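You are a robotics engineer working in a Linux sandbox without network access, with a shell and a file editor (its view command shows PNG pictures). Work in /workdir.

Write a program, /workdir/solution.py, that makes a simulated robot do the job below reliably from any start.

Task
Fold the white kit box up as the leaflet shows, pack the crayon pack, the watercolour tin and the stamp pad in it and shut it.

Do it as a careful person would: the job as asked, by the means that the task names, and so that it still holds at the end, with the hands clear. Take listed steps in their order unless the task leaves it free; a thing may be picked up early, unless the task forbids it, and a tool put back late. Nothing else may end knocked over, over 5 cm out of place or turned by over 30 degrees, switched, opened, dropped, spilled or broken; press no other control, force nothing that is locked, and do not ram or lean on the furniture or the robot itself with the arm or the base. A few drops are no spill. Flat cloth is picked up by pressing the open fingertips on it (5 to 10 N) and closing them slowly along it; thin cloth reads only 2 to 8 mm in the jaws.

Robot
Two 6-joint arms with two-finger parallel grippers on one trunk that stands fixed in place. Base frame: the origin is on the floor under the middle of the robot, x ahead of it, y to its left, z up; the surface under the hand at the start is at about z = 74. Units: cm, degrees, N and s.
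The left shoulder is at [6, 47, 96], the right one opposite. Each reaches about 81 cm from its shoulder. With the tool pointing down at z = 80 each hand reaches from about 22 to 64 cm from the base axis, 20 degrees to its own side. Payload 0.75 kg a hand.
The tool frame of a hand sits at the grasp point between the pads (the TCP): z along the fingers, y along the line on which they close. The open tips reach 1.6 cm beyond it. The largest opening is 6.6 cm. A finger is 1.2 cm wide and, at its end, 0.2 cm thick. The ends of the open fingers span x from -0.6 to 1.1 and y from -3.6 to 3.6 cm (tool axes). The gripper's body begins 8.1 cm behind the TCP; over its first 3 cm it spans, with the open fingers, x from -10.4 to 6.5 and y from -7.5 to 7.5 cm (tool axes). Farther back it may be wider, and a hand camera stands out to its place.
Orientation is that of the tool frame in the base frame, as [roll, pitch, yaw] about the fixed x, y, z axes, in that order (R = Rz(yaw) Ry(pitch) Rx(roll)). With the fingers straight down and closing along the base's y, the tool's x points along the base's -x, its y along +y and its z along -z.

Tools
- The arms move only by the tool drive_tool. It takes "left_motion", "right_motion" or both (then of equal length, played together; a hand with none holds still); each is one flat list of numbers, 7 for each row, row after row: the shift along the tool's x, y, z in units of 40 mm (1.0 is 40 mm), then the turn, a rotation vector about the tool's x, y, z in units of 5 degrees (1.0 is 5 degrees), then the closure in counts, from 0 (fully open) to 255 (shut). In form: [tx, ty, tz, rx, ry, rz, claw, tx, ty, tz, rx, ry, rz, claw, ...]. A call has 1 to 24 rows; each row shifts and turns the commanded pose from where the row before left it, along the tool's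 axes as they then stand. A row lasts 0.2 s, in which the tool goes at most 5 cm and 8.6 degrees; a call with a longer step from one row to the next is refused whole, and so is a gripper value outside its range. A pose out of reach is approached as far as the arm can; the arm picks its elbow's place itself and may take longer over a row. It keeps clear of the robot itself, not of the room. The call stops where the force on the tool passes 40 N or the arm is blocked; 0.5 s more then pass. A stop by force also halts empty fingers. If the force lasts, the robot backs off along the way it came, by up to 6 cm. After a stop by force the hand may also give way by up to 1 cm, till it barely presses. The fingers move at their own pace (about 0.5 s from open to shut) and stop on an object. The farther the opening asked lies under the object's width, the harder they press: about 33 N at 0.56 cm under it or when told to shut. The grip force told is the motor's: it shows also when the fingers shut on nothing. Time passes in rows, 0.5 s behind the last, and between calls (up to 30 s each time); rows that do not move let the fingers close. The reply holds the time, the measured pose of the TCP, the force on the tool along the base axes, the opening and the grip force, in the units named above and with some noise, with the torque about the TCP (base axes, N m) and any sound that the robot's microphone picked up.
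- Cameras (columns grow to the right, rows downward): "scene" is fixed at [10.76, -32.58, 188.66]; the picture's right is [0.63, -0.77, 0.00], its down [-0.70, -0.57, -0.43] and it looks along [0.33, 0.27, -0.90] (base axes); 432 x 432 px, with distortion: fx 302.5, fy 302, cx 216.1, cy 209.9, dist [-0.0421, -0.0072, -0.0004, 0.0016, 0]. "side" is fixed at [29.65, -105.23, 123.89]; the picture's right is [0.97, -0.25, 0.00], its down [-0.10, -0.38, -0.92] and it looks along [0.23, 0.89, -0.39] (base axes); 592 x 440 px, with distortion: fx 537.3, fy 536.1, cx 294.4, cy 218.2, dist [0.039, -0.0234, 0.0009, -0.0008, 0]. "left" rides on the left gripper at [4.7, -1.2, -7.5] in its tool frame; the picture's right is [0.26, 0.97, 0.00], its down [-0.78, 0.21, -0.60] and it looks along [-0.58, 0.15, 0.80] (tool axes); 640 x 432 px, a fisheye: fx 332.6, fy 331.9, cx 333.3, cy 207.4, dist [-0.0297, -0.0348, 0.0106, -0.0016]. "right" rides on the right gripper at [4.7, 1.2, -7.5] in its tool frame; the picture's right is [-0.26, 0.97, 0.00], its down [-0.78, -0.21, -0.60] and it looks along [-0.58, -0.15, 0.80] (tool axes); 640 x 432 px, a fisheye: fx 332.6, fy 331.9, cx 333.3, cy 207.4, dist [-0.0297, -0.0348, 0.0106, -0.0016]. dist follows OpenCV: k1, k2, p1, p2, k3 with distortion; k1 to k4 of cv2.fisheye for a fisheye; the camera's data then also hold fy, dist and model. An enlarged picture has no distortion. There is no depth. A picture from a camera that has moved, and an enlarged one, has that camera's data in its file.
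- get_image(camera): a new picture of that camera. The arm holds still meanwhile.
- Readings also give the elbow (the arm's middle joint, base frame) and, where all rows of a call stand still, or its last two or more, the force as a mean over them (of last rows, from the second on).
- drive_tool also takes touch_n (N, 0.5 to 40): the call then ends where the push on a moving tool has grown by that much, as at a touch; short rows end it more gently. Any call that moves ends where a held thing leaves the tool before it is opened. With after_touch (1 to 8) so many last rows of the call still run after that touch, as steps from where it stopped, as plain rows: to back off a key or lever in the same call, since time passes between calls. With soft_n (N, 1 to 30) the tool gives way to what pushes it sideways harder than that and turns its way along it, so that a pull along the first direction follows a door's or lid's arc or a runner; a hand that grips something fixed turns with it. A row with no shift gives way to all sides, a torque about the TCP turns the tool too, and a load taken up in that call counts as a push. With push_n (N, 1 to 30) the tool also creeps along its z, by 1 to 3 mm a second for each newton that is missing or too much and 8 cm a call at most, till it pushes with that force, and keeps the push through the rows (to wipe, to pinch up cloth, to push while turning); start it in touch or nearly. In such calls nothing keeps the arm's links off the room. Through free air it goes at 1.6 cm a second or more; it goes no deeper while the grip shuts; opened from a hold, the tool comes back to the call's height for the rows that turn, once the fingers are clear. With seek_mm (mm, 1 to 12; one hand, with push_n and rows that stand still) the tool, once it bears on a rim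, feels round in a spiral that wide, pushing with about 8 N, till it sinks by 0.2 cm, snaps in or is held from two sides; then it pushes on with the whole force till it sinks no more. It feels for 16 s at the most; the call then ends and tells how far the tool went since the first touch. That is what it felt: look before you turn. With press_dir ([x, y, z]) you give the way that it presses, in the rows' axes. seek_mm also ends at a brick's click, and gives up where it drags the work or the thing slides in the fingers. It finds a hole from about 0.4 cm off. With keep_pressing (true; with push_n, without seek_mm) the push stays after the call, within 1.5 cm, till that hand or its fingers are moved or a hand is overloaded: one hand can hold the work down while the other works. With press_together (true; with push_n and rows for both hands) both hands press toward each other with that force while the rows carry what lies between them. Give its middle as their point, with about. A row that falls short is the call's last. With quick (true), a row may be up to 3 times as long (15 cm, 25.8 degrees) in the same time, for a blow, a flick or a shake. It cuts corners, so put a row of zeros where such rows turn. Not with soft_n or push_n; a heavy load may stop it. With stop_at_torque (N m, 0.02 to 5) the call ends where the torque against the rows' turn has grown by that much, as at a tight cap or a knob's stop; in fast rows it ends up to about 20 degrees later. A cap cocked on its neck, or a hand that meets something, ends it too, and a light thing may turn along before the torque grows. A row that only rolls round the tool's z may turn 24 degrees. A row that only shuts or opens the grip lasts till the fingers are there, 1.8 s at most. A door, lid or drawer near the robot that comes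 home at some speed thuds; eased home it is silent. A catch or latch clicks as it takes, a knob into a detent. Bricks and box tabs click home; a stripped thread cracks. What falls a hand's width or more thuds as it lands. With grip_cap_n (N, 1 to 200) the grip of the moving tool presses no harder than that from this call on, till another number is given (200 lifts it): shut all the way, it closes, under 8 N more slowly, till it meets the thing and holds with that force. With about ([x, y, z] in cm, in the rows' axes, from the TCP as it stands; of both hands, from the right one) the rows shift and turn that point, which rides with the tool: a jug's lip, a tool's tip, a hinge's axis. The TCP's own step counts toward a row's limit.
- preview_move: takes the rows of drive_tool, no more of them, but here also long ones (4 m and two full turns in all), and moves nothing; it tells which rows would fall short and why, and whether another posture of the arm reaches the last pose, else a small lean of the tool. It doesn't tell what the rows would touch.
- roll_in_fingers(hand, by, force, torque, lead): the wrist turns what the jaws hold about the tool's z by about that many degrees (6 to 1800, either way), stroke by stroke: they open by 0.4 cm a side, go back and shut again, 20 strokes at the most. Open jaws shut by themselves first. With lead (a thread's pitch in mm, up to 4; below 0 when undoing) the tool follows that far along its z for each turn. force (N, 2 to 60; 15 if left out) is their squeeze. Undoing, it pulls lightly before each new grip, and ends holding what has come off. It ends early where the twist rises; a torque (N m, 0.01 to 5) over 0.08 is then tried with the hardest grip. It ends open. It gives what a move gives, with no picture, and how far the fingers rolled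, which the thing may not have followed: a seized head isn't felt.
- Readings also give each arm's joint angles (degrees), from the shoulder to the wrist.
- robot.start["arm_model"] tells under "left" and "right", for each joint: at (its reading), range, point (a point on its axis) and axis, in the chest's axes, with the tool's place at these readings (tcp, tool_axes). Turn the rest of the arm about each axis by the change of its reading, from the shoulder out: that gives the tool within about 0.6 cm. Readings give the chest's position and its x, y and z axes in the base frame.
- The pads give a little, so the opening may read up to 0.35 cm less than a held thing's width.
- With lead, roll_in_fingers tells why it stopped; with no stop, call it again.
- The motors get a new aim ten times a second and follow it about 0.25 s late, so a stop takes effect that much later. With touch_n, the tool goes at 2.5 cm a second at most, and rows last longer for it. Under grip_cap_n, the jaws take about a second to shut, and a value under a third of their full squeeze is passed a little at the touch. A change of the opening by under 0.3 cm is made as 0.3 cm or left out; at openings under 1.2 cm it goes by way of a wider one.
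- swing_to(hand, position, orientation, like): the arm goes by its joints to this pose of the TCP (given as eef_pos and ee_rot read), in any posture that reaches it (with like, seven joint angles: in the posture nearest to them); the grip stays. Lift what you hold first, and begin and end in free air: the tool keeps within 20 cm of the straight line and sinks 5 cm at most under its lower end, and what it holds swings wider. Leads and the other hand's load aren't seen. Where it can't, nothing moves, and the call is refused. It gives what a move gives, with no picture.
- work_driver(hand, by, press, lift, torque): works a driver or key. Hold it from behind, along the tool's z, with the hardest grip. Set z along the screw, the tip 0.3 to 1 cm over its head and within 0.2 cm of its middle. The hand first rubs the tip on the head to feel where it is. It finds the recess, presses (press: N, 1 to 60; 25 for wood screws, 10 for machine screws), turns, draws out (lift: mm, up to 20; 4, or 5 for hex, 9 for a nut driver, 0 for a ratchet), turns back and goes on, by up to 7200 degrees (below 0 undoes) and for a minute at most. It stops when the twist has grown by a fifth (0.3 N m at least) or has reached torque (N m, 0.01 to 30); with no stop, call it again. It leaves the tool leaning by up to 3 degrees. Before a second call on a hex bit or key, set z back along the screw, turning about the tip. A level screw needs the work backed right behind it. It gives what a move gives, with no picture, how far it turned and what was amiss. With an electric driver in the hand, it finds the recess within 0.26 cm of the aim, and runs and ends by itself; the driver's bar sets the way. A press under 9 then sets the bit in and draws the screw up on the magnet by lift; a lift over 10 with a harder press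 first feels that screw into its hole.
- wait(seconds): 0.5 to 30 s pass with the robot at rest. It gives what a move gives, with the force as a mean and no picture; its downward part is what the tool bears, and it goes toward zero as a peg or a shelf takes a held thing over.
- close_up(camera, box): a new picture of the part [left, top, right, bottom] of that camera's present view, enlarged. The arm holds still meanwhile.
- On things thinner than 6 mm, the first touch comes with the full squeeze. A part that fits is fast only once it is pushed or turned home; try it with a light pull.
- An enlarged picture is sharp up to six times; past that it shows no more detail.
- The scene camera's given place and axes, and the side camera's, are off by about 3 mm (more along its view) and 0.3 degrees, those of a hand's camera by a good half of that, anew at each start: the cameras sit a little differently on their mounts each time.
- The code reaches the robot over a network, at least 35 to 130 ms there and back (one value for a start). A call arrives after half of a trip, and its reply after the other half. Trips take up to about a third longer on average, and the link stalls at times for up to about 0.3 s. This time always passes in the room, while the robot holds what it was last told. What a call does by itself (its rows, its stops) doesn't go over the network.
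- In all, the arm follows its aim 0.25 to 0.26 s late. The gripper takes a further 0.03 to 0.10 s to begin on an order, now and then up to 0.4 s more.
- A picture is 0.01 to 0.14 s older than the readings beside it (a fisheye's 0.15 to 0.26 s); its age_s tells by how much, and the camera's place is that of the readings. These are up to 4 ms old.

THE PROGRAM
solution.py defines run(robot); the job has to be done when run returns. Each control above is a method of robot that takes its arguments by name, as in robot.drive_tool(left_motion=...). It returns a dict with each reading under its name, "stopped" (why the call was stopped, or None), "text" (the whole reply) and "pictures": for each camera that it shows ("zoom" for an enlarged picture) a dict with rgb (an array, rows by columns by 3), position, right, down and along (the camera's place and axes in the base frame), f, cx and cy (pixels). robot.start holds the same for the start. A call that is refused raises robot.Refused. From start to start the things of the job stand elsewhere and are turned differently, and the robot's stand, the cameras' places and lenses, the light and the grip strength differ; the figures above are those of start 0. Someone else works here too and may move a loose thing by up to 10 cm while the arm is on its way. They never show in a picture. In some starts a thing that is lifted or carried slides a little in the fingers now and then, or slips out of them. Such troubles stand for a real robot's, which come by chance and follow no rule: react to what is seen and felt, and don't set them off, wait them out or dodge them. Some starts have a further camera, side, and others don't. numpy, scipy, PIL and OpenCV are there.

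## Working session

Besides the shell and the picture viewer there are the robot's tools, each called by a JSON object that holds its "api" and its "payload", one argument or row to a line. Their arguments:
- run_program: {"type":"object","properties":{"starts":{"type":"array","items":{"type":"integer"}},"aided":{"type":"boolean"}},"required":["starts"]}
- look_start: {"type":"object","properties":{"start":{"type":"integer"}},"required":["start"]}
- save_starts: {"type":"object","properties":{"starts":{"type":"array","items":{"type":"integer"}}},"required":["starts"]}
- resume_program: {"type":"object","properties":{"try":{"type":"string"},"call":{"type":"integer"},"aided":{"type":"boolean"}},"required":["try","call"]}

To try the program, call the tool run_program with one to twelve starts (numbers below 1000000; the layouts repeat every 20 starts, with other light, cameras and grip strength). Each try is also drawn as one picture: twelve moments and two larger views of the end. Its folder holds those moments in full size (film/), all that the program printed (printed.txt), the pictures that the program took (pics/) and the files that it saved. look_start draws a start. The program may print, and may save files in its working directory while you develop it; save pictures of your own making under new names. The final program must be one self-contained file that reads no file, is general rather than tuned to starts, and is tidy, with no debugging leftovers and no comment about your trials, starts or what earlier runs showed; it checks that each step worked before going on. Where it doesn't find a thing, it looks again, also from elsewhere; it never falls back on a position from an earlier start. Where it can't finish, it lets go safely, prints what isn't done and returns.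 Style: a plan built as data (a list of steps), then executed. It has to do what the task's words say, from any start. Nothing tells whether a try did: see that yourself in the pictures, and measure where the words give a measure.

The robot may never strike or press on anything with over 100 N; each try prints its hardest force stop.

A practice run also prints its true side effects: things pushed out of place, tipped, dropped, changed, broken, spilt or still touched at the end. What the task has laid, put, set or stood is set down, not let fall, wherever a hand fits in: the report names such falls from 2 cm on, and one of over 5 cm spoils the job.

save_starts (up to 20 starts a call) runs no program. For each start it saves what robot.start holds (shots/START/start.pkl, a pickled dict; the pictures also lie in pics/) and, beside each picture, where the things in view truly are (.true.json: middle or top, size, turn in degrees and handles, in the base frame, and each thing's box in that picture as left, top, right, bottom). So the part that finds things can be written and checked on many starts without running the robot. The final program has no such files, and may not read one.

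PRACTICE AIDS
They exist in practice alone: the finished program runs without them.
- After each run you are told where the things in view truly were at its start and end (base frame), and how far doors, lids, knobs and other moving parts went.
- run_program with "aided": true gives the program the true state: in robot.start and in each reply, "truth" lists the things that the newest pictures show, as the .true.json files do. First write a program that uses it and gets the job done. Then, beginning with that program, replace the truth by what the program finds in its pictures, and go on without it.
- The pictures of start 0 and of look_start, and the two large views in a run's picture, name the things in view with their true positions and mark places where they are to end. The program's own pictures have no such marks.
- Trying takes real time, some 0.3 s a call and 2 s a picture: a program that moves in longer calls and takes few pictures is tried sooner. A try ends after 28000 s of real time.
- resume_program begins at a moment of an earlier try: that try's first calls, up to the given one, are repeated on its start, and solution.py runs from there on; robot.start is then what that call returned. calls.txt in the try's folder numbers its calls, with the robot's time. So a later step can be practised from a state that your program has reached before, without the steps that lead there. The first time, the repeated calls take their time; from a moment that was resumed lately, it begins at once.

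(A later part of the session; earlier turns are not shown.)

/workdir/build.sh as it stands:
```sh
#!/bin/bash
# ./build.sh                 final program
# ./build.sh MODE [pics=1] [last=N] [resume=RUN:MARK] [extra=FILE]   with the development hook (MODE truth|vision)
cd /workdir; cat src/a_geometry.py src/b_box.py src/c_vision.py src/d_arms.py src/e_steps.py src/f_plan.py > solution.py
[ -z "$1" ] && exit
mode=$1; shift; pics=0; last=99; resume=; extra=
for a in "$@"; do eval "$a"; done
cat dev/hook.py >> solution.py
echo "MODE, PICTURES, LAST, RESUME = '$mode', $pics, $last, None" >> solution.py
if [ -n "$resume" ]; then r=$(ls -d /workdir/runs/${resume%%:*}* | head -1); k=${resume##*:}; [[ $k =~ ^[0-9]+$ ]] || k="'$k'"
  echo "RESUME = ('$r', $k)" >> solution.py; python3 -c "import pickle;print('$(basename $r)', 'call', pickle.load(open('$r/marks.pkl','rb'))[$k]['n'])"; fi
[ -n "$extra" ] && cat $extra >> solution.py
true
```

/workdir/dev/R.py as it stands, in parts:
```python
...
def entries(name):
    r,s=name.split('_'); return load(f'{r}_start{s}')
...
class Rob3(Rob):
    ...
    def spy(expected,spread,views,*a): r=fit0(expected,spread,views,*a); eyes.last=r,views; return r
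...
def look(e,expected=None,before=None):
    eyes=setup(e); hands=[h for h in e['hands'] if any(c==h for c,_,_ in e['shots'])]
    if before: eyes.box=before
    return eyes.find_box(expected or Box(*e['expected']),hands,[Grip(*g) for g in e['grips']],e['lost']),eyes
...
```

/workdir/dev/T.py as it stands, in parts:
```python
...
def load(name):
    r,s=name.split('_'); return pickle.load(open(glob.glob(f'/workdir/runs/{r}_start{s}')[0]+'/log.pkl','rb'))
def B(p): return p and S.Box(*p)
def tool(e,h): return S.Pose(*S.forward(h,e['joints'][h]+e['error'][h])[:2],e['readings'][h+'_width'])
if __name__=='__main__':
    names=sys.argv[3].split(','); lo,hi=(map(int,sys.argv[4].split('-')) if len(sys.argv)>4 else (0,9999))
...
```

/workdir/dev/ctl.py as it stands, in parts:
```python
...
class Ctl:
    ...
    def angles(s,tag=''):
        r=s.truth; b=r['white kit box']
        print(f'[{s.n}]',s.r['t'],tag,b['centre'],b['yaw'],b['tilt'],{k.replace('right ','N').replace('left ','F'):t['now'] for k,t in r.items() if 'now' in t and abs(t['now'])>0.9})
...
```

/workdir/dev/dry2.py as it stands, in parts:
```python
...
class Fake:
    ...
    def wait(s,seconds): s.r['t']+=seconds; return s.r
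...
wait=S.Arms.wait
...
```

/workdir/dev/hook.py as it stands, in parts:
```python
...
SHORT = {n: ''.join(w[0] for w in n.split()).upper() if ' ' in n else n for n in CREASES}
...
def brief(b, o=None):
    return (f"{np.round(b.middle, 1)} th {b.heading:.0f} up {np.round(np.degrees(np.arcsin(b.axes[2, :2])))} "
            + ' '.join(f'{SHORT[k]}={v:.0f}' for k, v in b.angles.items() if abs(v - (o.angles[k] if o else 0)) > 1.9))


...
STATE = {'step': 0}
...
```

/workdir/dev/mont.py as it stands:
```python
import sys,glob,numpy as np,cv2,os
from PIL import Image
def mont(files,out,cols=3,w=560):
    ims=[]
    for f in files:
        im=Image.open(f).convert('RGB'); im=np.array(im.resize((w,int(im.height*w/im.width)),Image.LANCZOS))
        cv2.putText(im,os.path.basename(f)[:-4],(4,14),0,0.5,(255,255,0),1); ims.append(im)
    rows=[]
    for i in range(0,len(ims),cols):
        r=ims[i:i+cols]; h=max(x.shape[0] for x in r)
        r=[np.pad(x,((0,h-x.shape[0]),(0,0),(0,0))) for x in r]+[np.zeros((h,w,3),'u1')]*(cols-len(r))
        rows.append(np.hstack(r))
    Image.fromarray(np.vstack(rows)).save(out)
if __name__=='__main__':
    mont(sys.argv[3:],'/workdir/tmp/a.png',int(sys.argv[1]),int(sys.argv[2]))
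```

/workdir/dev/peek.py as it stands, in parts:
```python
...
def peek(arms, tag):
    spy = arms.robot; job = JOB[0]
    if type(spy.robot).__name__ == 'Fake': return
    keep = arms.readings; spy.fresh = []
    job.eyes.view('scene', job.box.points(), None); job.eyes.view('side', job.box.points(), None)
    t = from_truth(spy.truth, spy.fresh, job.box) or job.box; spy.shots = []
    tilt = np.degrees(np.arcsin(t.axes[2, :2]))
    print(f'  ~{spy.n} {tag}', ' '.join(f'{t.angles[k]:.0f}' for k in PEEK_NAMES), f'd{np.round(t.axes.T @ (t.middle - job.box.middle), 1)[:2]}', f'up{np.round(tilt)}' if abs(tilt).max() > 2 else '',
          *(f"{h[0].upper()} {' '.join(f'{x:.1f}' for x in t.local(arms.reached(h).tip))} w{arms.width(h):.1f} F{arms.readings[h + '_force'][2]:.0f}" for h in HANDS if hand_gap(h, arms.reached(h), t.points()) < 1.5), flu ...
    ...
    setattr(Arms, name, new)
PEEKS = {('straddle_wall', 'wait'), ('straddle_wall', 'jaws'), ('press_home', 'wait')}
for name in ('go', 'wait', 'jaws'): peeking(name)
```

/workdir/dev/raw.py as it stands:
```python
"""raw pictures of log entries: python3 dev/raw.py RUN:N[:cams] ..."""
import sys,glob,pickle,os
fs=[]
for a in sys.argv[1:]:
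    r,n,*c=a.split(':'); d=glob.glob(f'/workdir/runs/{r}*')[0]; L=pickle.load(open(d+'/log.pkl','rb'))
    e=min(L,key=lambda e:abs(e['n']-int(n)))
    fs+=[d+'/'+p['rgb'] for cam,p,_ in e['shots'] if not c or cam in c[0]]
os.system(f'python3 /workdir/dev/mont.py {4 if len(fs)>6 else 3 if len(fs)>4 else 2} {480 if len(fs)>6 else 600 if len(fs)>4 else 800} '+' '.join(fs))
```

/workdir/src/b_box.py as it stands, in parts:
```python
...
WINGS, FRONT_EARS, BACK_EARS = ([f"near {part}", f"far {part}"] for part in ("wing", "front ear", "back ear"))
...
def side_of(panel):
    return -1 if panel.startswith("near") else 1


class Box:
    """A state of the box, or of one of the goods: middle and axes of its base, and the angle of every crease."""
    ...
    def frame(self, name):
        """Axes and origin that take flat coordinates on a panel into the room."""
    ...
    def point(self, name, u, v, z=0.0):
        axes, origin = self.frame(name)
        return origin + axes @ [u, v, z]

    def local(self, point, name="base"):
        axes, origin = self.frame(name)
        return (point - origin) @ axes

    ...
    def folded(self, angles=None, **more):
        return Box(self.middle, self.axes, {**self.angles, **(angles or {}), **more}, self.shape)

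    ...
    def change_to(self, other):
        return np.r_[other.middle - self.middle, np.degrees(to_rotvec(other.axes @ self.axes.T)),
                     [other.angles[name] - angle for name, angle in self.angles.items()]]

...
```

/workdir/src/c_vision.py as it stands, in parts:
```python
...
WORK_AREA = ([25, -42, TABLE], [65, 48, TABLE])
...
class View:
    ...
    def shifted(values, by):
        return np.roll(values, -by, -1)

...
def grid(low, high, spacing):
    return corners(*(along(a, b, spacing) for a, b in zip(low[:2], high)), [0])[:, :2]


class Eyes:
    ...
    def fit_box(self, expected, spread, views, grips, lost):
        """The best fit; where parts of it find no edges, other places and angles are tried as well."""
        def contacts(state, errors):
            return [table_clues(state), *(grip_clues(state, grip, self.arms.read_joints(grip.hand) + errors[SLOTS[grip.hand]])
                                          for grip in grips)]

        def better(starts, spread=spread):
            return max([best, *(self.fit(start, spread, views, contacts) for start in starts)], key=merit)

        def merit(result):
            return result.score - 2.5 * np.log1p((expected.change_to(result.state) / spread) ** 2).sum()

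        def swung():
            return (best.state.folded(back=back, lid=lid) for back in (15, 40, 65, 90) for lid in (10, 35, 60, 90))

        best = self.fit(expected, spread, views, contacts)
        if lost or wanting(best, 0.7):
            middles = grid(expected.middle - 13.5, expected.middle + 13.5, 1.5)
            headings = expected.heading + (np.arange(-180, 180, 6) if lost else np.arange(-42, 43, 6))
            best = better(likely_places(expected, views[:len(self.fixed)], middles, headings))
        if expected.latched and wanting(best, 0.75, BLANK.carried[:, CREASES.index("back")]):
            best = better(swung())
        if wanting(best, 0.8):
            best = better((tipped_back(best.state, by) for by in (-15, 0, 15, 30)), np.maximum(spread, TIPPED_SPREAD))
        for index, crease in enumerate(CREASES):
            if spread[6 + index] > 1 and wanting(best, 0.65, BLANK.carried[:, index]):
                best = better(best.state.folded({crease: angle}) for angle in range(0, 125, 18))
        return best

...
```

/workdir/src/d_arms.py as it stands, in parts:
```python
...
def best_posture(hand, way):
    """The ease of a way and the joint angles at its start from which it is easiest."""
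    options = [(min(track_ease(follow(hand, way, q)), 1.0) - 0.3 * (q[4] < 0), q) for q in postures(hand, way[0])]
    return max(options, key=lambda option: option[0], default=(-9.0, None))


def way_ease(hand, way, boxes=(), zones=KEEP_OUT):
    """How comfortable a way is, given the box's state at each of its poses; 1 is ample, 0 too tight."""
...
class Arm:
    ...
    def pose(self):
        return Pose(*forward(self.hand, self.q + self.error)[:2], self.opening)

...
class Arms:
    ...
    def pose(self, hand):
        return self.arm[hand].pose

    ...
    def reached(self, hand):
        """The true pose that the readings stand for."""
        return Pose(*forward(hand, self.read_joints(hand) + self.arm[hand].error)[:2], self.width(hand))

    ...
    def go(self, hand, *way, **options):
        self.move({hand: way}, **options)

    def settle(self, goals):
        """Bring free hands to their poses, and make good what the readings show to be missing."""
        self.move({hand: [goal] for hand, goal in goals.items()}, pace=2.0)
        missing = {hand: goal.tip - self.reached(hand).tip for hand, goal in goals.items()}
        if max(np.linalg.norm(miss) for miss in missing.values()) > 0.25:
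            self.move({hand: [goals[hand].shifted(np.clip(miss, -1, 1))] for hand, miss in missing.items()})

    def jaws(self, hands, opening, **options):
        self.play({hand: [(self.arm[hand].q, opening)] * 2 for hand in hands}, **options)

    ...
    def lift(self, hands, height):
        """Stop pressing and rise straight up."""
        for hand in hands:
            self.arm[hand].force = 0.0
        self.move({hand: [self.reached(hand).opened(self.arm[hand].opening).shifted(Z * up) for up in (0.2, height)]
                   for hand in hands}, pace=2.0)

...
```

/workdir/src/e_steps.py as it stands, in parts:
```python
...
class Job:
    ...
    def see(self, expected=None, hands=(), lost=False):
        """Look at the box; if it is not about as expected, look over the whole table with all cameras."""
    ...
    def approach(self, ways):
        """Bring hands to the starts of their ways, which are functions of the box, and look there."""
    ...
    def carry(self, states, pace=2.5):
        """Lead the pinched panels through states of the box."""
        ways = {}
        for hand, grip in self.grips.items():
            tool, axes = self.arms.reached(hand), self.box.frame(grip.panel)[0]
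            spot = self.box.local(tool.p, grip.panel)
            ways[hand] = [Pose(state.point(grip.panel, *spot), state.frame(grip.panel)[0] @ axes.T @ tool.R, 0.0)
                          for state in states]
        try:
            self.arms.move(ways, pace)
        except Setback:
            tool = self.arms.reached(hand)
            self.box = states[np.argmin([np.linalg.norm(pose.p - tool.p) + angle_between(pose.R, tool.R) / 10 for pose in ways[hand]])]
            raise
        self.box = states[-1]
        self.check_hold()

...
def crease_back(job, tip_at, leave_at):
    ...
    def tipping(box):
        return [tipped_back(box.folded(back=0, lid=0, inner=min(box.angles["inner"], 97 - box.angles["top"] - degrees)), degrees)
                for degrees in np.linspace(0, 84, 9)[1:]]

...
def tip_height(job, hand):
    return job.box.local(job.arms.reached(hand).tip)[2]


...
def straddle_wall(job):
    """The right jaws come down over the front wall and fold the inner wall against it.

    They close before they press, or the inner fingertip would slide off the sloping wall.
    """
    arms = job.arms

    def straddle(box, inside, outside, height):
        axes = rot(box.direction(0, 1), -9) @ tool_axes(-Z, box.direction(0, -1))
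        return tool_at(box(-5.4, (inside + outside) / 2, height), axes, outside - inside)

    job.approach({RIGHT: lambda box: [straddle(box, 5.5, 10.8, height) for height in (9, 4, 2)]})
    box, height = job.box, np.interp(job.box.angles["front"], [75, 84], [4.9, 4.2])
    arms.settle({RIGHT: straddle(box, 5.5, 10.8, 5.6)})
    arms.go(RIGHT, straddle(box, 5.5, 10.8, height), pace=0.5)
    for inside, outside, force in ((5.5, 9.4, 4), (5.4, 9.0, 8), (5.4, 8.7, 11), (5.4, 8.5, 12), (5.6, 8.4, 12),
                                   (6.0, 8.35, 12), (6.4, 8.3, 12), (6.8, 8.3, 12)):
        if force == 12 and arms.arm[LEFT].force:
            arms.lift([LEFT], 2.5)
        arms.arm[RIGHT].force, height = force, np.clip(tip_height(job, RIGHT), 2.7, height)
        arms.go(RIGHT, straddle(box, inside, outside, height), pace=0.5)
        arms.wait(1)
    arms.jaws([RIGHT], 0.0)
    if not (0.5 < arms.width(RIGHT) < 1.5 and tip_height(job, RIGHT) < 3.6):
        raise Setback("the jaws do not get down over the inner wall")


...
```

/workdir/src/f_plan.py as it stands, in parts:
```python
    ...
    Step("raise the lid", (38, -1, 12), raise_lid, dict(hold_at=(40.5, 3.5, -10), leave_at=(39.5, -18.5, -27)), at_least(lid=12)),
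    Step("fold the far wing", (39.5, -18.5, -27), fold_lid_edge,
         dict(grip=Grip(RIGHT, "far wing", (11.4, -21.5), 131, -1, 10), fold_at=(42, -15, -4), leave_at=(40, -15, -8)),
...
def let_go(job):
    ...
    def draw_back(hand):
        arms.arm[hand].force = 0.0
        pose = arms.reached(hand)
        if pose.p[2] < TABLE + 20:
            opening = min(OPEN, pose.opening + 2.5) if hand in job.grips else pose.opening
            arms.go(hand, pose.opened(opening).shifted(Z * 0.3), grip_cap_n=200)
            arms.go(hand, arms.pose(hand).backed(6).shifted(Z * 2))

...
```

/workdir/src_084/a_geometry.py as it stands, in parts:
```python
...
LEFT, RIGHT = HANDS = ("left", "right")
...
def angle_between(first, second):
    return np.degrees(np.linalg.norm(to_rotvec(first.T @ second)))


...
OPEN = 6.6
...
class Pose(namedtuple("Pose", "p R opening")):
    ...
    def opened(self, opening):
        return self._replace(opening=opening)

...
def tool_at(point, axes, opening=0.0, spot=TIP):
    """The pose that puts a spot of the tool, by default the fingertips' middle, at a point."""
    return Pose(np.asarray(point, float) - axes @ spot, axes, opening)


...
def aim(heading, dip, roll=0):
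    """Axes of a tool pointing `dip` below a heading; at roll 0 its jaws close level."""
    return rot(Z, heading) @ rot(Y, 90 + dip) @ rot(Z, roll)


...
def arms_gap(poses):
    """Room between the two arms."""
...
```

```bash
cd /workdir; cat > tmp/p4.py <<'E'
import sys; sys.path.insert(0,'dev')
from T import *
import itertools
from itertools import product
def strokes(wing, turn, dip, roll):
    def way(box):
        side, lid = S.side_of(wing), box.angles["lid"]
        level = lid + np.degrees(np.arcsin(box.frame("lid")[0][2, 1]))
        spots = [box.point("lid", 13.3 * side, -22, 3.2) + S.Z * up for up in (5, 0)]
        spots += [box.folded({wing: angle}, lid=lid).point(wing, 12.35 * side, -22, -0.35) for lid, angle in ((lid, 95), (lid, 124), (level, 138), (level, 155), (level, 171))]
        return [S.tool_at(spot, S.aim(box.heading + 90 + turn * side, dip, roll)) for spot in spots]
    return way
if __name__=='__main__':
 for n,c in (('089_10',612),('089_15',596),('089_13',764),('089_19',611)):
    L=load(n); e=[e for e in L if e['n']==c][0]; box=B(e['found']); t=B(e['true']); R=tool(e,'right')
    print(n,S.brief(box)[-90:],'|',np.round(e['joints']['right']), 'dip',np.degrees(np.arcsin(-R.R[2,2])).round(),'head',np.degrees(np.arctan2(R.R[1,2],R.R[0,2])).round(), 'tip in true lid',t.local(R.tip,'lid'),'found',box.local(R.tip,'lid'), np.round(e['error']['right'],1))
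    print('   true',S.brief(t)[-90:])
 for o in product((10,-5,25,-20),(70,58,80),(180,0)):
    w=strokes('far wing',*o)(box); other={'left':tool(e,'left')}
    print(o, round(S.best_posture('right',w)[0],2), round(S.way_ease('right',w,itertools.repeat(box)),2), round(min(S.arms_gap({'right':p,**other}) for p in w)-1.5,2), end=' | ')
E
python3 tmp/p4.py; python3 dev/raw.py 089_start10:612 089_start19:611 >/dev/null 2>&1; ls tmp/*.png | tail -3; cat dev/mont.py | tail -5
```

```text
089_10 =80 inner=100 back=23 lid=3 flap=56 near=89 NFE=90 NBE=90 NW=99 far=89 FFE=90 FBE=89 FW=62 | [24. 41. 71. 18. 65. 93.] dip 71.0 head 105.0 tip in true lid [ 12.7 -23.7   7. ] found [ 12.9 -23.2   6.9] [-1.3  0.8  0.4  2.5  0.6 -2.6]
   true =79 inner=100 back=21 lid=5 flap=56 near=89 NFE=90 NBE=91 NW=99 far=89 FFE=90 FBE=90 FW=63
089_15 80 inner=100 back=22 lid=4 flap=56 near=89 NFE=90 NBE=91 NW=101 far=89 FFE=90 FBE=91 FW=63 | [23. 41. 71. 20. 65. 93.] dip 71.0 head 105.0 tip in true lid [ 12.8 -23.3   7.3] found [ 13.1 -22.9   7.2] [-0.7  0.8  0.3  1.5  0.6 -1.6]
   true 79 inner=100 back=20 lid=5 flap=56 near=89 NFE=90 NBE=90 NW=101 far=89 FFE=90 FBE=91 FW=63
089_13 =80 inner=100 back=21 lid=3 flap=65 near=89 NFE=90 NBE=90 NW=99 far=89 FFE=90 FBE=92 FW=64 | [26. 44. 66. 16. 67. 95.] dip 70.0 head 105.0 tip in true lid [ 12.8 -22.1   8.4] found [ 13.2 -22.2   8.3] [-2.1 -0.5  0.6  5.   1.1 -2.8]
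   true =79 inner=100 back=19 lid=5 flap=63 near=89 NFE=90 NBE=91 NW=98 far=89 FFE=90 FBE=93 FW=63
089_19 80 inner=100 back=21 lid=2 flap=57 near=89 NFE=90 NBE=93 NW=101 far=89 FFE=90 FBE=94 FW=64 | [24. 42. 69. 21. 65. 95.] dip 71.0 head 103.0 tip in true lid [ 13.3 -23.7   8. ] found [ 13.3 -22.9   7.9] [-0.9  0.2 -0.3  0.1  1.4 -2.4]
   true 79 inner=100 back=18 lid=5 flap=57 near=89 NFE=90 NBE=91 NW=101 far=89 FFE=90 FBE=92 FW=64
(10, 70, 180) 1.0 1.0 3.93 | (10, 70, 0) 1.0 1.0 0.6 | (10, 58, 180) 1.0 0.83 5.19 | (10, 58, 0) 1.0 0.22 2.86 | (10, 80, 180) 1.0 1.0 3.07 | (10, 80, 0) 1.0 1.0 -0.66 | (-5, 70, 180) 1.0 1.0 3.94 | (-5, 70, 0) 1.0 1.0 0.63 | (-5, 58, 180) 1.0 1.0 5.32 | (-5, 58, 0) 1.0 0.16 2.48 | (-5, 80, 180) 1.0 1.0 3.48 | (-5, 80, 0) 1.0 1.0 0.42 | (25, 70, 180) 1.0 0.76 3.71 | (25, 70, 0) 1.0 1.0 0.51 | (25, 58, 180) 1.0 0.14 5.04 | (25, 58, 0) 1.0 0.37 2.52 | (25, 80, 180) 1.0 1.0 2.63 | (25, 80, 0) 1.0 1.0 -0.76 | (-20, 70, 180) 1.0 1.0 4.39 | (-20, 70, 0) 1.0 1.0 1.95 | (-20, 58, 180) 1.0 0.86 5.36 | (-20, 58, 0) 1.0 -0.18 2.56 | (-20, 80, 180) 1.0 1.0 3.77 | (-20, 80, 0) 1.0 1.0 1.88 | tmp/p3.png
tmp/scenes0.png
tmp/scenes1.png
        r=[np.pad(x,((0,h-x.shape[0]),(0,0),(0,0))) for x in r]+[np.zeros((h,w,3),'u1')]*(cols-len(r))
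        rows.append(np.hstack(r))
    Image.fromarray(np.vstack(rows)).save(out)
if __name__=='__main__':
    mont(sys.argv[3:],'/workdir/tmp/a.png',int(sys.argv[1]),int(sys.argv[2]))
```

```bash
cd /workdir; sed -n 612,624p runs/089_start10/calls.txt | tr '\n' ';'; echo; sed -n 611,623p runs/089_start19/calls.txt | tr '\n' ';'; echo; ls runs/089_start10/film runs/089_start15/film | tr '\n' ' '; awk '/== flatten/{p=1} p' runs/089_start10/out.txt | cut -c1-200 | sed 's/up \[[^]]*\]//; s/ e\[[^]]*\]//g' | sed -n 9,24p; python3 dev/T.py 089_10,089_15 12 'back,lid,flap,FW' | grep -v appr
```

```text
612 795.8 s get_image;613 796.7 s drive_tool;614 800.7 s drive_tool;615 801.6 s drive_tool;616 807.2 s wait;617 808.2 s drive_tool;618 812.0 s drive_tool;619 813.4 s drive_tool;620 813.5 s close_up;621 813.6 s close_up;622 813.7 s get_image;623 813.8 s get_image;624 815.5 s drive_tool;
611 859.1 s get_image;612 860.1 s drive_tool;613 864.1 s drive_tool;614 865.2 s drive_tool;615 870.8 s wait;616 871.9 s drive_tool;617 875.3 s drive_tool;618 876.8 s drive_tool;619 876.9 s close_up;620 877.1 s close_up;621 877.2 s get_image;622 877.5 s get_image;623 879.3 s drive_tool;
runs/089_start10/film: 00_0s.png 01_44s.png 02_72s.png 03_118s.png 04_173s.png 05_229s.png 06_336s.png 07_415s.png 08_577s.png 09_796s.png 10_883s.png 11_998s.png  runs/089_start15/film: 00_0s.png 01_47s.png 02_72s.png 03_110s.png 04_164s.png 05_242s.png 06_320s.png 07_450s.png 08_620s.png 09_817s.png 10_905s.png 11_1032s.png [637] 833s approach: [38.   2.8 74.1] th -0  back=22
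[644] 838s hold_back_wall: [38.1  2.1 77.1] th -0   | L [ -0.3 -11.    1.6] F[ 6 -4 17] w0.0
[649] 845s approach: [38.1  2.1 77.1] th -0   | L [ -0.3 -11.    1.4] F[ 6 -4 18] w0.0
[660] 863s flatten_wings: [38.1  2.2 77.1] th -0  lid=5 | L [ -0.4 -11.1   1.6] F[ 3  1 15] w0.0
[670] 878s carry_out: [37.8  2.7 74.1] th -3  back=24 lid=9
[674] 883s approach: [37.8  2.7 74.1] th -3  back=21
[681] 888s hold_back_wall: [37.9  2.  77.1] th -3   | L [ -0.1 -10.9   1.6] F[ 7 -5 18] w0.0
[686] 895s approach: [37.9  2.  77.1] th -3   | L [ -0.  -10.9   1.4] F[ 3  0 16] w0.0
[697] 913s flatten_wings: [37.9  2.  77.1] th -3  lid=5 | L [ -0.2 -11.    1.6] F[ 4  0 17] w0.0
[707] 928s carry_out: [37.7  2.7 74.1] th -5  back=25 lid=10
[711] 934s approach: [37.7  2.7 74.2] th -5  back=22 lid=5 flap=58
[718] 939s take: [37.7  2.7 74.2] th -5   | L [-9.5 -0.2  3.1] F[ 3 -8  7] w0.19
[727] 948s bring: [38.4  2.2 74.1] th 2  back=24 lid=10 flap=56 FBE=87
[731] 953s approach: [38.4  2.1 74.1] th 2  back=22 FBE=90
[738] 958s hold_back_wall: [38.5  1.4 77.1] th 2   | L [ -0.2 -10.9   1.7] F[ 3  3 18] w0.0
[743] 965s approach: [38.5  1.4 77.1] th 2   | L [ -0.2 -11.    1.4] F[ 2  2 18] w0.0
## 089_10 back lid flap FW
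591 hold 21 27 56 63 | L-0.4 -11.3 1.7 up[ 0 21]
607 flat 21 5 56 63 | L-0.4 -11.3 1.8 up[ 0 21]
623 flat 21 5 56 62 | L-0.3 -11.3 1.8 up[ 0 21]
633 carr 25 10 56 62 |
644 hold 21 9 57 62 | L-0.4 -11.3 1.7 up[ 0 21]
660 flat 21 5 56 62 | L-0.4 -11.4 1.8 up[ 0 21]
670 carr 24 9 56 63 |
681 hold 21 8 57 63 | L-0.2 -11.3 1.8 up[ 0 21]
697 flat 21 5 56 63 | L-0.2 -11.3 1.8 up[ 0 21]
707 carr 25 10 56 63 |
718 take 22 5 59 63 | L-9.4 -0.5 3.1 w0.2
727 brin 24 10 56 63 |
738 hold 21 9 57 63 | L-0.3 -11.3 1.8 up[ 0 21]
754 flat 21 5 56 63 | L-0.3 -11.4 1.8 up[ 0 21]
764 carr 25 10 56 63 |
## 089_15 back lid flap FW
575 hold 20 28 56 63 | L-0.5 -11.5 1.9 up[ 0 21]
591 flat 20 5 56 63 | L-0.5 -11.5 1.9 up[ 0 21]
607 flat 20 5 56 58 | L-0.4 -11.4 1.8 up[ 0 21]
617 carr 23 10 56 60 |
628 hold 20 9 57 60 | L-0.2 -11.6 2.0 up[ 0 20]
644 flat 20 5 56 63 | L-0.3 -11.5 1.9 up[ 0 20]
654 carr 23 9 56 63 |
665 hold 20 9 56 63 | L-0.3 -11.5 1.8 up[ 0 20]
681 flat 20 5 56 63 | L-0.2 -11.4 1.9 up[ 0 20]
691 carr 22 9 56 63 |
702 take 21 7 55 63 | L-9.6 -0.5 3.0 w0.2
711 brin 22 9 56 63 |
722 hold 20 9 56 63 | L-0.5 -11.6 1.9 up[ 0 20]
738 flat 20 5 56 63 | L-0.5 -11.5 1.8 up[ 0 20]
748 carr 23 9 56 63 |
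```

```bash
cd /workdir; sed -n 1,30p src/c_vision.py; awk '/== roll the/{p=1} p' runs/089_start16/out.txt | grep -e lambda -e LOST | cut -c1-250
```

```text
# ---------------------------------------------------------------- the eyes
# A state is projected into all pictures, and edges are looked for across each visible stretch of
# its borders. A beam search picks the edges that agree with each other, and so corrects the state,
# the places of the fixed cameras and the readings of the arms together.

FIXED_CAMERAS = ("scene", "side")
CAMERAS = (*FIXED_CAMERAS, *HANDS)
SLOTS = {camera: slice(6 * index, 6 * index + 6) for index, camera in enumerate(CAMERAS)}
# Standard deviations. A fixed camera is off by a shift and a turn, an arm by its six joint angles.
LASTING_ERRORS = np.array([0.3, 0.3, 0.45, 0.3, 0.3, 0.3] * 2 + [0.9, 0.6, 0.6, 2.5, 1.2, 2.5] * 2)
PASSING_ERRORS = np.array([0.02, 0.02, 0.02, 0.02, 0.02, 0.02] * 2 + [0.35, 0.4, 0.35, 0.4, 0.5, 0.5] * 2)
STILL_SPREAD = np.array([1.0, 1.0, 0.4, 2.5, 2.5, 3.0] + [6.0 if crease in ("back", "lid") else 4.0 for crease in CREASES])
MOVED_SPREAD = np.array([1.5, 1.5, 0.8, 4.0, 4.0, 5.0] + [0.5 if crease == "top" else 10.0 for crease in CREASES])
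RESTING_SPREAD = np.array([9.0, 9.0, 0.08, 0.3, 0.3, 9.0] + [10.0] * len(CREASES))
LATCHED_SPREAD = np.array([9.0] * 6 + [0.5 if crease in LATCHED else 10.0 for crease in CREASES])
TIPPED_SPREAD = np.r_[MOVED_SPREAD[:6], np.zeros(len(CREASES))]
GOODS_SPREAD = np.array([1.2, 1.2, 0.5, 1.5, 1.5, 8.0] + [0.01] * 5)
HELD_SPREAD = np.array([1.0, 1.0, 0.8, 8.0, 8.0, 4.0] + [0.01] * 5)
EDGE_NOISE = 0.13
TAP, CHOICES, BEAM = 0.1, 6, 40  # spacing of the samples across a border; edges and hypotheses kept
WORK_AREA = ([25, -42, TABLE], [65, 48, TABLE])
Fit = namedtuple("Fit", "state errors covariance score seen found")


def ramp(values, low, high):
    return np.clip((values - low) / (high - low), 0, 1)


[435] 571s <lambda>: [ 42.5 -27.5  74.1] th -30 up [-0. -0.] front=51 top=5 inner=77 back=23 near=79 far=81 FFE=86 ## off [-5.3 27.7  0. ] 46d back-6 near+11 far+8 ## LOST 10/117
[445] 590s <lambda>: [ 42.5 -27.5  74.1] th -30 up [-0. -0.]  ## off [-5.3 27.6  0. ] 46d back-6 near+11 far+8 ## LOST 9/121
  File "solution.py", line 1956, in <lambda>
    job.search(lambda: job.see(hands=HANDS))
```

```bash
cd /workdir; python3 - <<'E'
def sub(f,a,b):
    s=open(f).read(); assert s.count(a)==1,(f,a,s.count(a)); open(f,'w').write(s.replace(a,b))
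sub('src/c_vision.py','''            middles = grid(expected.middle - 13.5, expected.middle + 13.5, 1.5)
''','''            middles = grid(*(WORK_AREA if lost else (expected.middle - 13.5, expected.middle + 13.5)), 1.5)
''')
sub('src/e_steps.py','''            tool = self.arms.reached(hand)
            self.box = states[np.argmin([np.linalg.norm(pose.p - tool.p) + angle_between(pose.R, tool.R) / 10 for pose in ways[hand]])]
            raise
''','''            now = self.arms.reached(hand)
            misses = [np.linalg.norm(pose.p - now.p) + angle_between(pose.R, now.R) / 10 for pose in (tool, *ways[hand])]
            self.box = (self.box, *states)[np.argmin(misses)]
            raise
''')
sub('src/e_steps.py','97 - box.angles["top"] - degrees','92 - box.angles["top"] - degrees')
s=open('src/e_steps.py').read()
a=s.index('    job.approach({RIGHT: lambda box: [straddle(box, 5.5'); b=s.index('    arms.jaws([RIGHT], 0.0)\n    if not (0.5 <')
new='''    job.approach({RIGHT: lambda box: [straddle(box, 6.0, 10.9, height) for height in (9, 4, 2)]})
    arms.settle({RIGHT: straddle(job.box, 6.0, 10.9, 6.8)})
    box = job.see(hands=[RIGHT])
    height = np.interp(box.angles["front"], [75, 84], [5.0, 4.5])
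    arms.go(RIGHT, straddle(box, 6.0, 10.9, 6.8), straddle(box, 6.0, 10.9, height), pace=0.5)
    for inside, outside, force in ((5.9, 9.4, 2), (5.9, 8.9, 5), (5.9, 8.6, 8), (6.0, 8.45, 10), (6.2, 8.35, 10),
                                   (6.5, 8.3, 10), (6.8, 8.3, 10)):
        if force == 10 and arms.arm[LEFT].force:
            arms.lift([LEFT], 2.5)
        arms.arm[RIGHT].force, height = force, np.clip(tip_height(job, RIGHT), 3.6, height)
        arms.go(RIGHT, straddle(box, inside, outside, height), pace=0.5)
        arms.wait(1)
'''
open('src/e_steps.py','w').write(s[:a]+new+s[b:])
sub('src/e_steps.py','tip_height(job, RIGHT) < 3.6):','tip_height(job, RIGHT) < 4.0):')
sub('src/f_plan.py','''            opening = min(OPEN, pose.opening + 2.5) if hand in job.grips else pose.opening
            arms.go(hand, pose.opened(opening).shifted(Z * 0.3), grip_cap_n=200)
''','''            holding = hand in job.grips or pose.opening > arms.arm[hand].opening + 0.15
            arms.go(hand, pose.opened(min(OPEN, pose.opening + 2.5 * holding)).shifted(Z * 0.3), grip_cap_n=200)
''')
sub('src/e_steps.py','''    except Setback:
        job.box = job.box.folded(front=51, top=5, inner=77)
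''','''    except Setback:
        job.box = job.box.folded(front=51, top=5, inner=77, near=80, far=80)
''')
s=open('dev/peek.py').read()
s=s.replace("PEEKS = {","PEEKS = {('flatten_wings', 'go'), ('flatten_wings', 'wait'), ")
s=s.replace("    print(f'  ~{spy.n} {tag}',","""    if STATE['step'] > 7:
        return print(f'  ~{spy.n} {tag}', ' '.join(f'{SHORT[k]}={t.angles[k]:.0f}' for k in ('back', 'lid', 'flap', *WINGS)), f'th {t.heading:.0f}', 'R in lid', np.round(t.local(arms.reached(RIGHT).tip, 'lid'), 1), np.round(arms.readings['right_force']), flush=True)
    print(f'  ~{spy.n} {tag}',""")
open('dev/peek.py','w').write(s)
E
./build.sh vision; cat > tmp/p5.py <<'E'
import sys,time; sys.path.insert(0,'dev')
from R import *
e=[e for e in entries('089_16') if e['n']==435][0]; print({k for k in e}); 
E
sed -n 20,45p dev/R.py; time python3 dev/R.py 089_16 435
```

```text
    for h in HANDS: arms.arm[h].error=eyes.errors[SLOTS[h]]
    fit0=eyes.fit_box
    def spy(expected,spread,views,*a): r=fit0(expected,spread,views,*a); eyes.last=r,views; return r
    eyes.fit_box=spy
    return eyes
def look(e,expected=None,before=None):
    eyes=setup(e); hands=[h for h in e['hands'] if any(c==h for c,_,_ in e['shots'])]
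    if before: eyes.box=before
    return eyes.find_box(expected or Box(*e['expected']),hands,[Grip(*g) for g in e['grips']],e['lost']),eyes
if __name__=='__main__':
    e=next(e for e in entries(sys.argv[1]) if e['n']==int(sys.argv[2])); true=Box(*e['true'])
    got,eyes=look(e,true if os.environ.get('FROM_TRUE') else None); F,views=eyes.last
    draw(F.state,views,true=true if os.environ.get('TRUE') else None)
    print(list(SHORT.values())); print('true',np.round(list(true.angles.values()))); print('exp',true.change_to(Box(*e['expected'])).round(1)); print('fit',true.change_to(F.state).round(1)); print(F.seen.round(),F.found.round(),F.score)
['front', 'top', 'inner', 'back', 'lid', 'flap', 'near', 'NFE', 'NBE', 'NW', 'far', 'FFE', 'FBE', 'FW']
true [51.  5. 77. 23. -1.  0. 79. 88. 91.  1. 81. 86. 91.  1.]
exp [-5.3 27.7  0.   0.  -0.  45.6  0.   0.   0.  -6.1 -3.7  1.1 10.8 -1.   0.7  1.1  8.1  0.  -0.2 -0.2]
fit [-4.3 29.9  0.   0.  -0.  48.8  0.   0.   0.  85.4 55.2 -0.4 10.7 -1.   0.7  1.1  9.1  0.   0.3 -1.1]
[ 0.  8.  0.  7. 19.  4. 14.  7.  0.  3.  9.  1.  0.  7. 26.] [0. 0. 0. 0. 0. 0. 0. 0. 0. 0. 0. 0. 0. 0. 2.] -203.98236090761225
real	0m6.251s
user	0m6.184s
sys	0m0.060s
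```

```bash
cd /workdir; cat > tmp/p5.py <<'E'
import sys,time; sys.path.insert(0,'dev')
from R import *
for name,n in (('089_16',435),('089_16',445),('089_16',None),('089_10',None),('087_9',None)):
    e=[e for e in entries(name) if n is None or e['n']==n][0]; e=dict(e); e['shots']=e['shots'][-4:]; e['lost']=True; e['hands']=list(HANDS)
    t=time.process_time(); got,eyes=look(e); F=eyes.last[0]
    print(name,n,got is not None,Box(*e['true']).change_to(F.state).round(0)[:12],F.found.sum().round(),F.seen.sum().round(),round(time.process_time()-t,1))
E
python3 tmp/p5.py; python3 dev/dry2.py 13 | tail -3 | cut -c1-150;  ./build.sh vision pics=1 extra=dev/peek.py
```

```text
089_16 435 True [-1. -0.  0. -0.  0. -0. -3. -0. -6.  3. -3.  1.] 155.0 179.0 2.2
089_16 445 True [-1. -0.  0.  0.  0. -0. -2.  0. -7.  3. -4.  2.] 133.0 163.0 3.4
089_16 None True [-0. -0.  0. -0. -0. -0. -1.  0.  1. -0.  0.  1.] 203.0 218.0 2.6
089_10 None True [-0. -0.  0. -0.  0. -0.  0. -0. -1.  1. -1.  3.] 211.0 233.0 2.6
087_9 None True [-0.  0.  0.  0.  0.  0.  1. -0. -1.  1. -1.  1.] 193.0 210.0 2.4
   -> [38.5  2.  74.1] th 2 up [0. 0.] front=90 top=82 inner=97 back=88 lid=93 flap=87 near=89 NFE=90 NBE=92 NW=100 far=89 FFE=90 FBE=92 FW=100 952
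END [38.5  2.  74.1] th 2 up [0. 0.] front=90 top=82 inner=97 back=88 lid=93 flap=87 near=89 NFE=90 NBE=92 NW=100 far=89 FFE=90 FBE=92 FW=100 real 8
```

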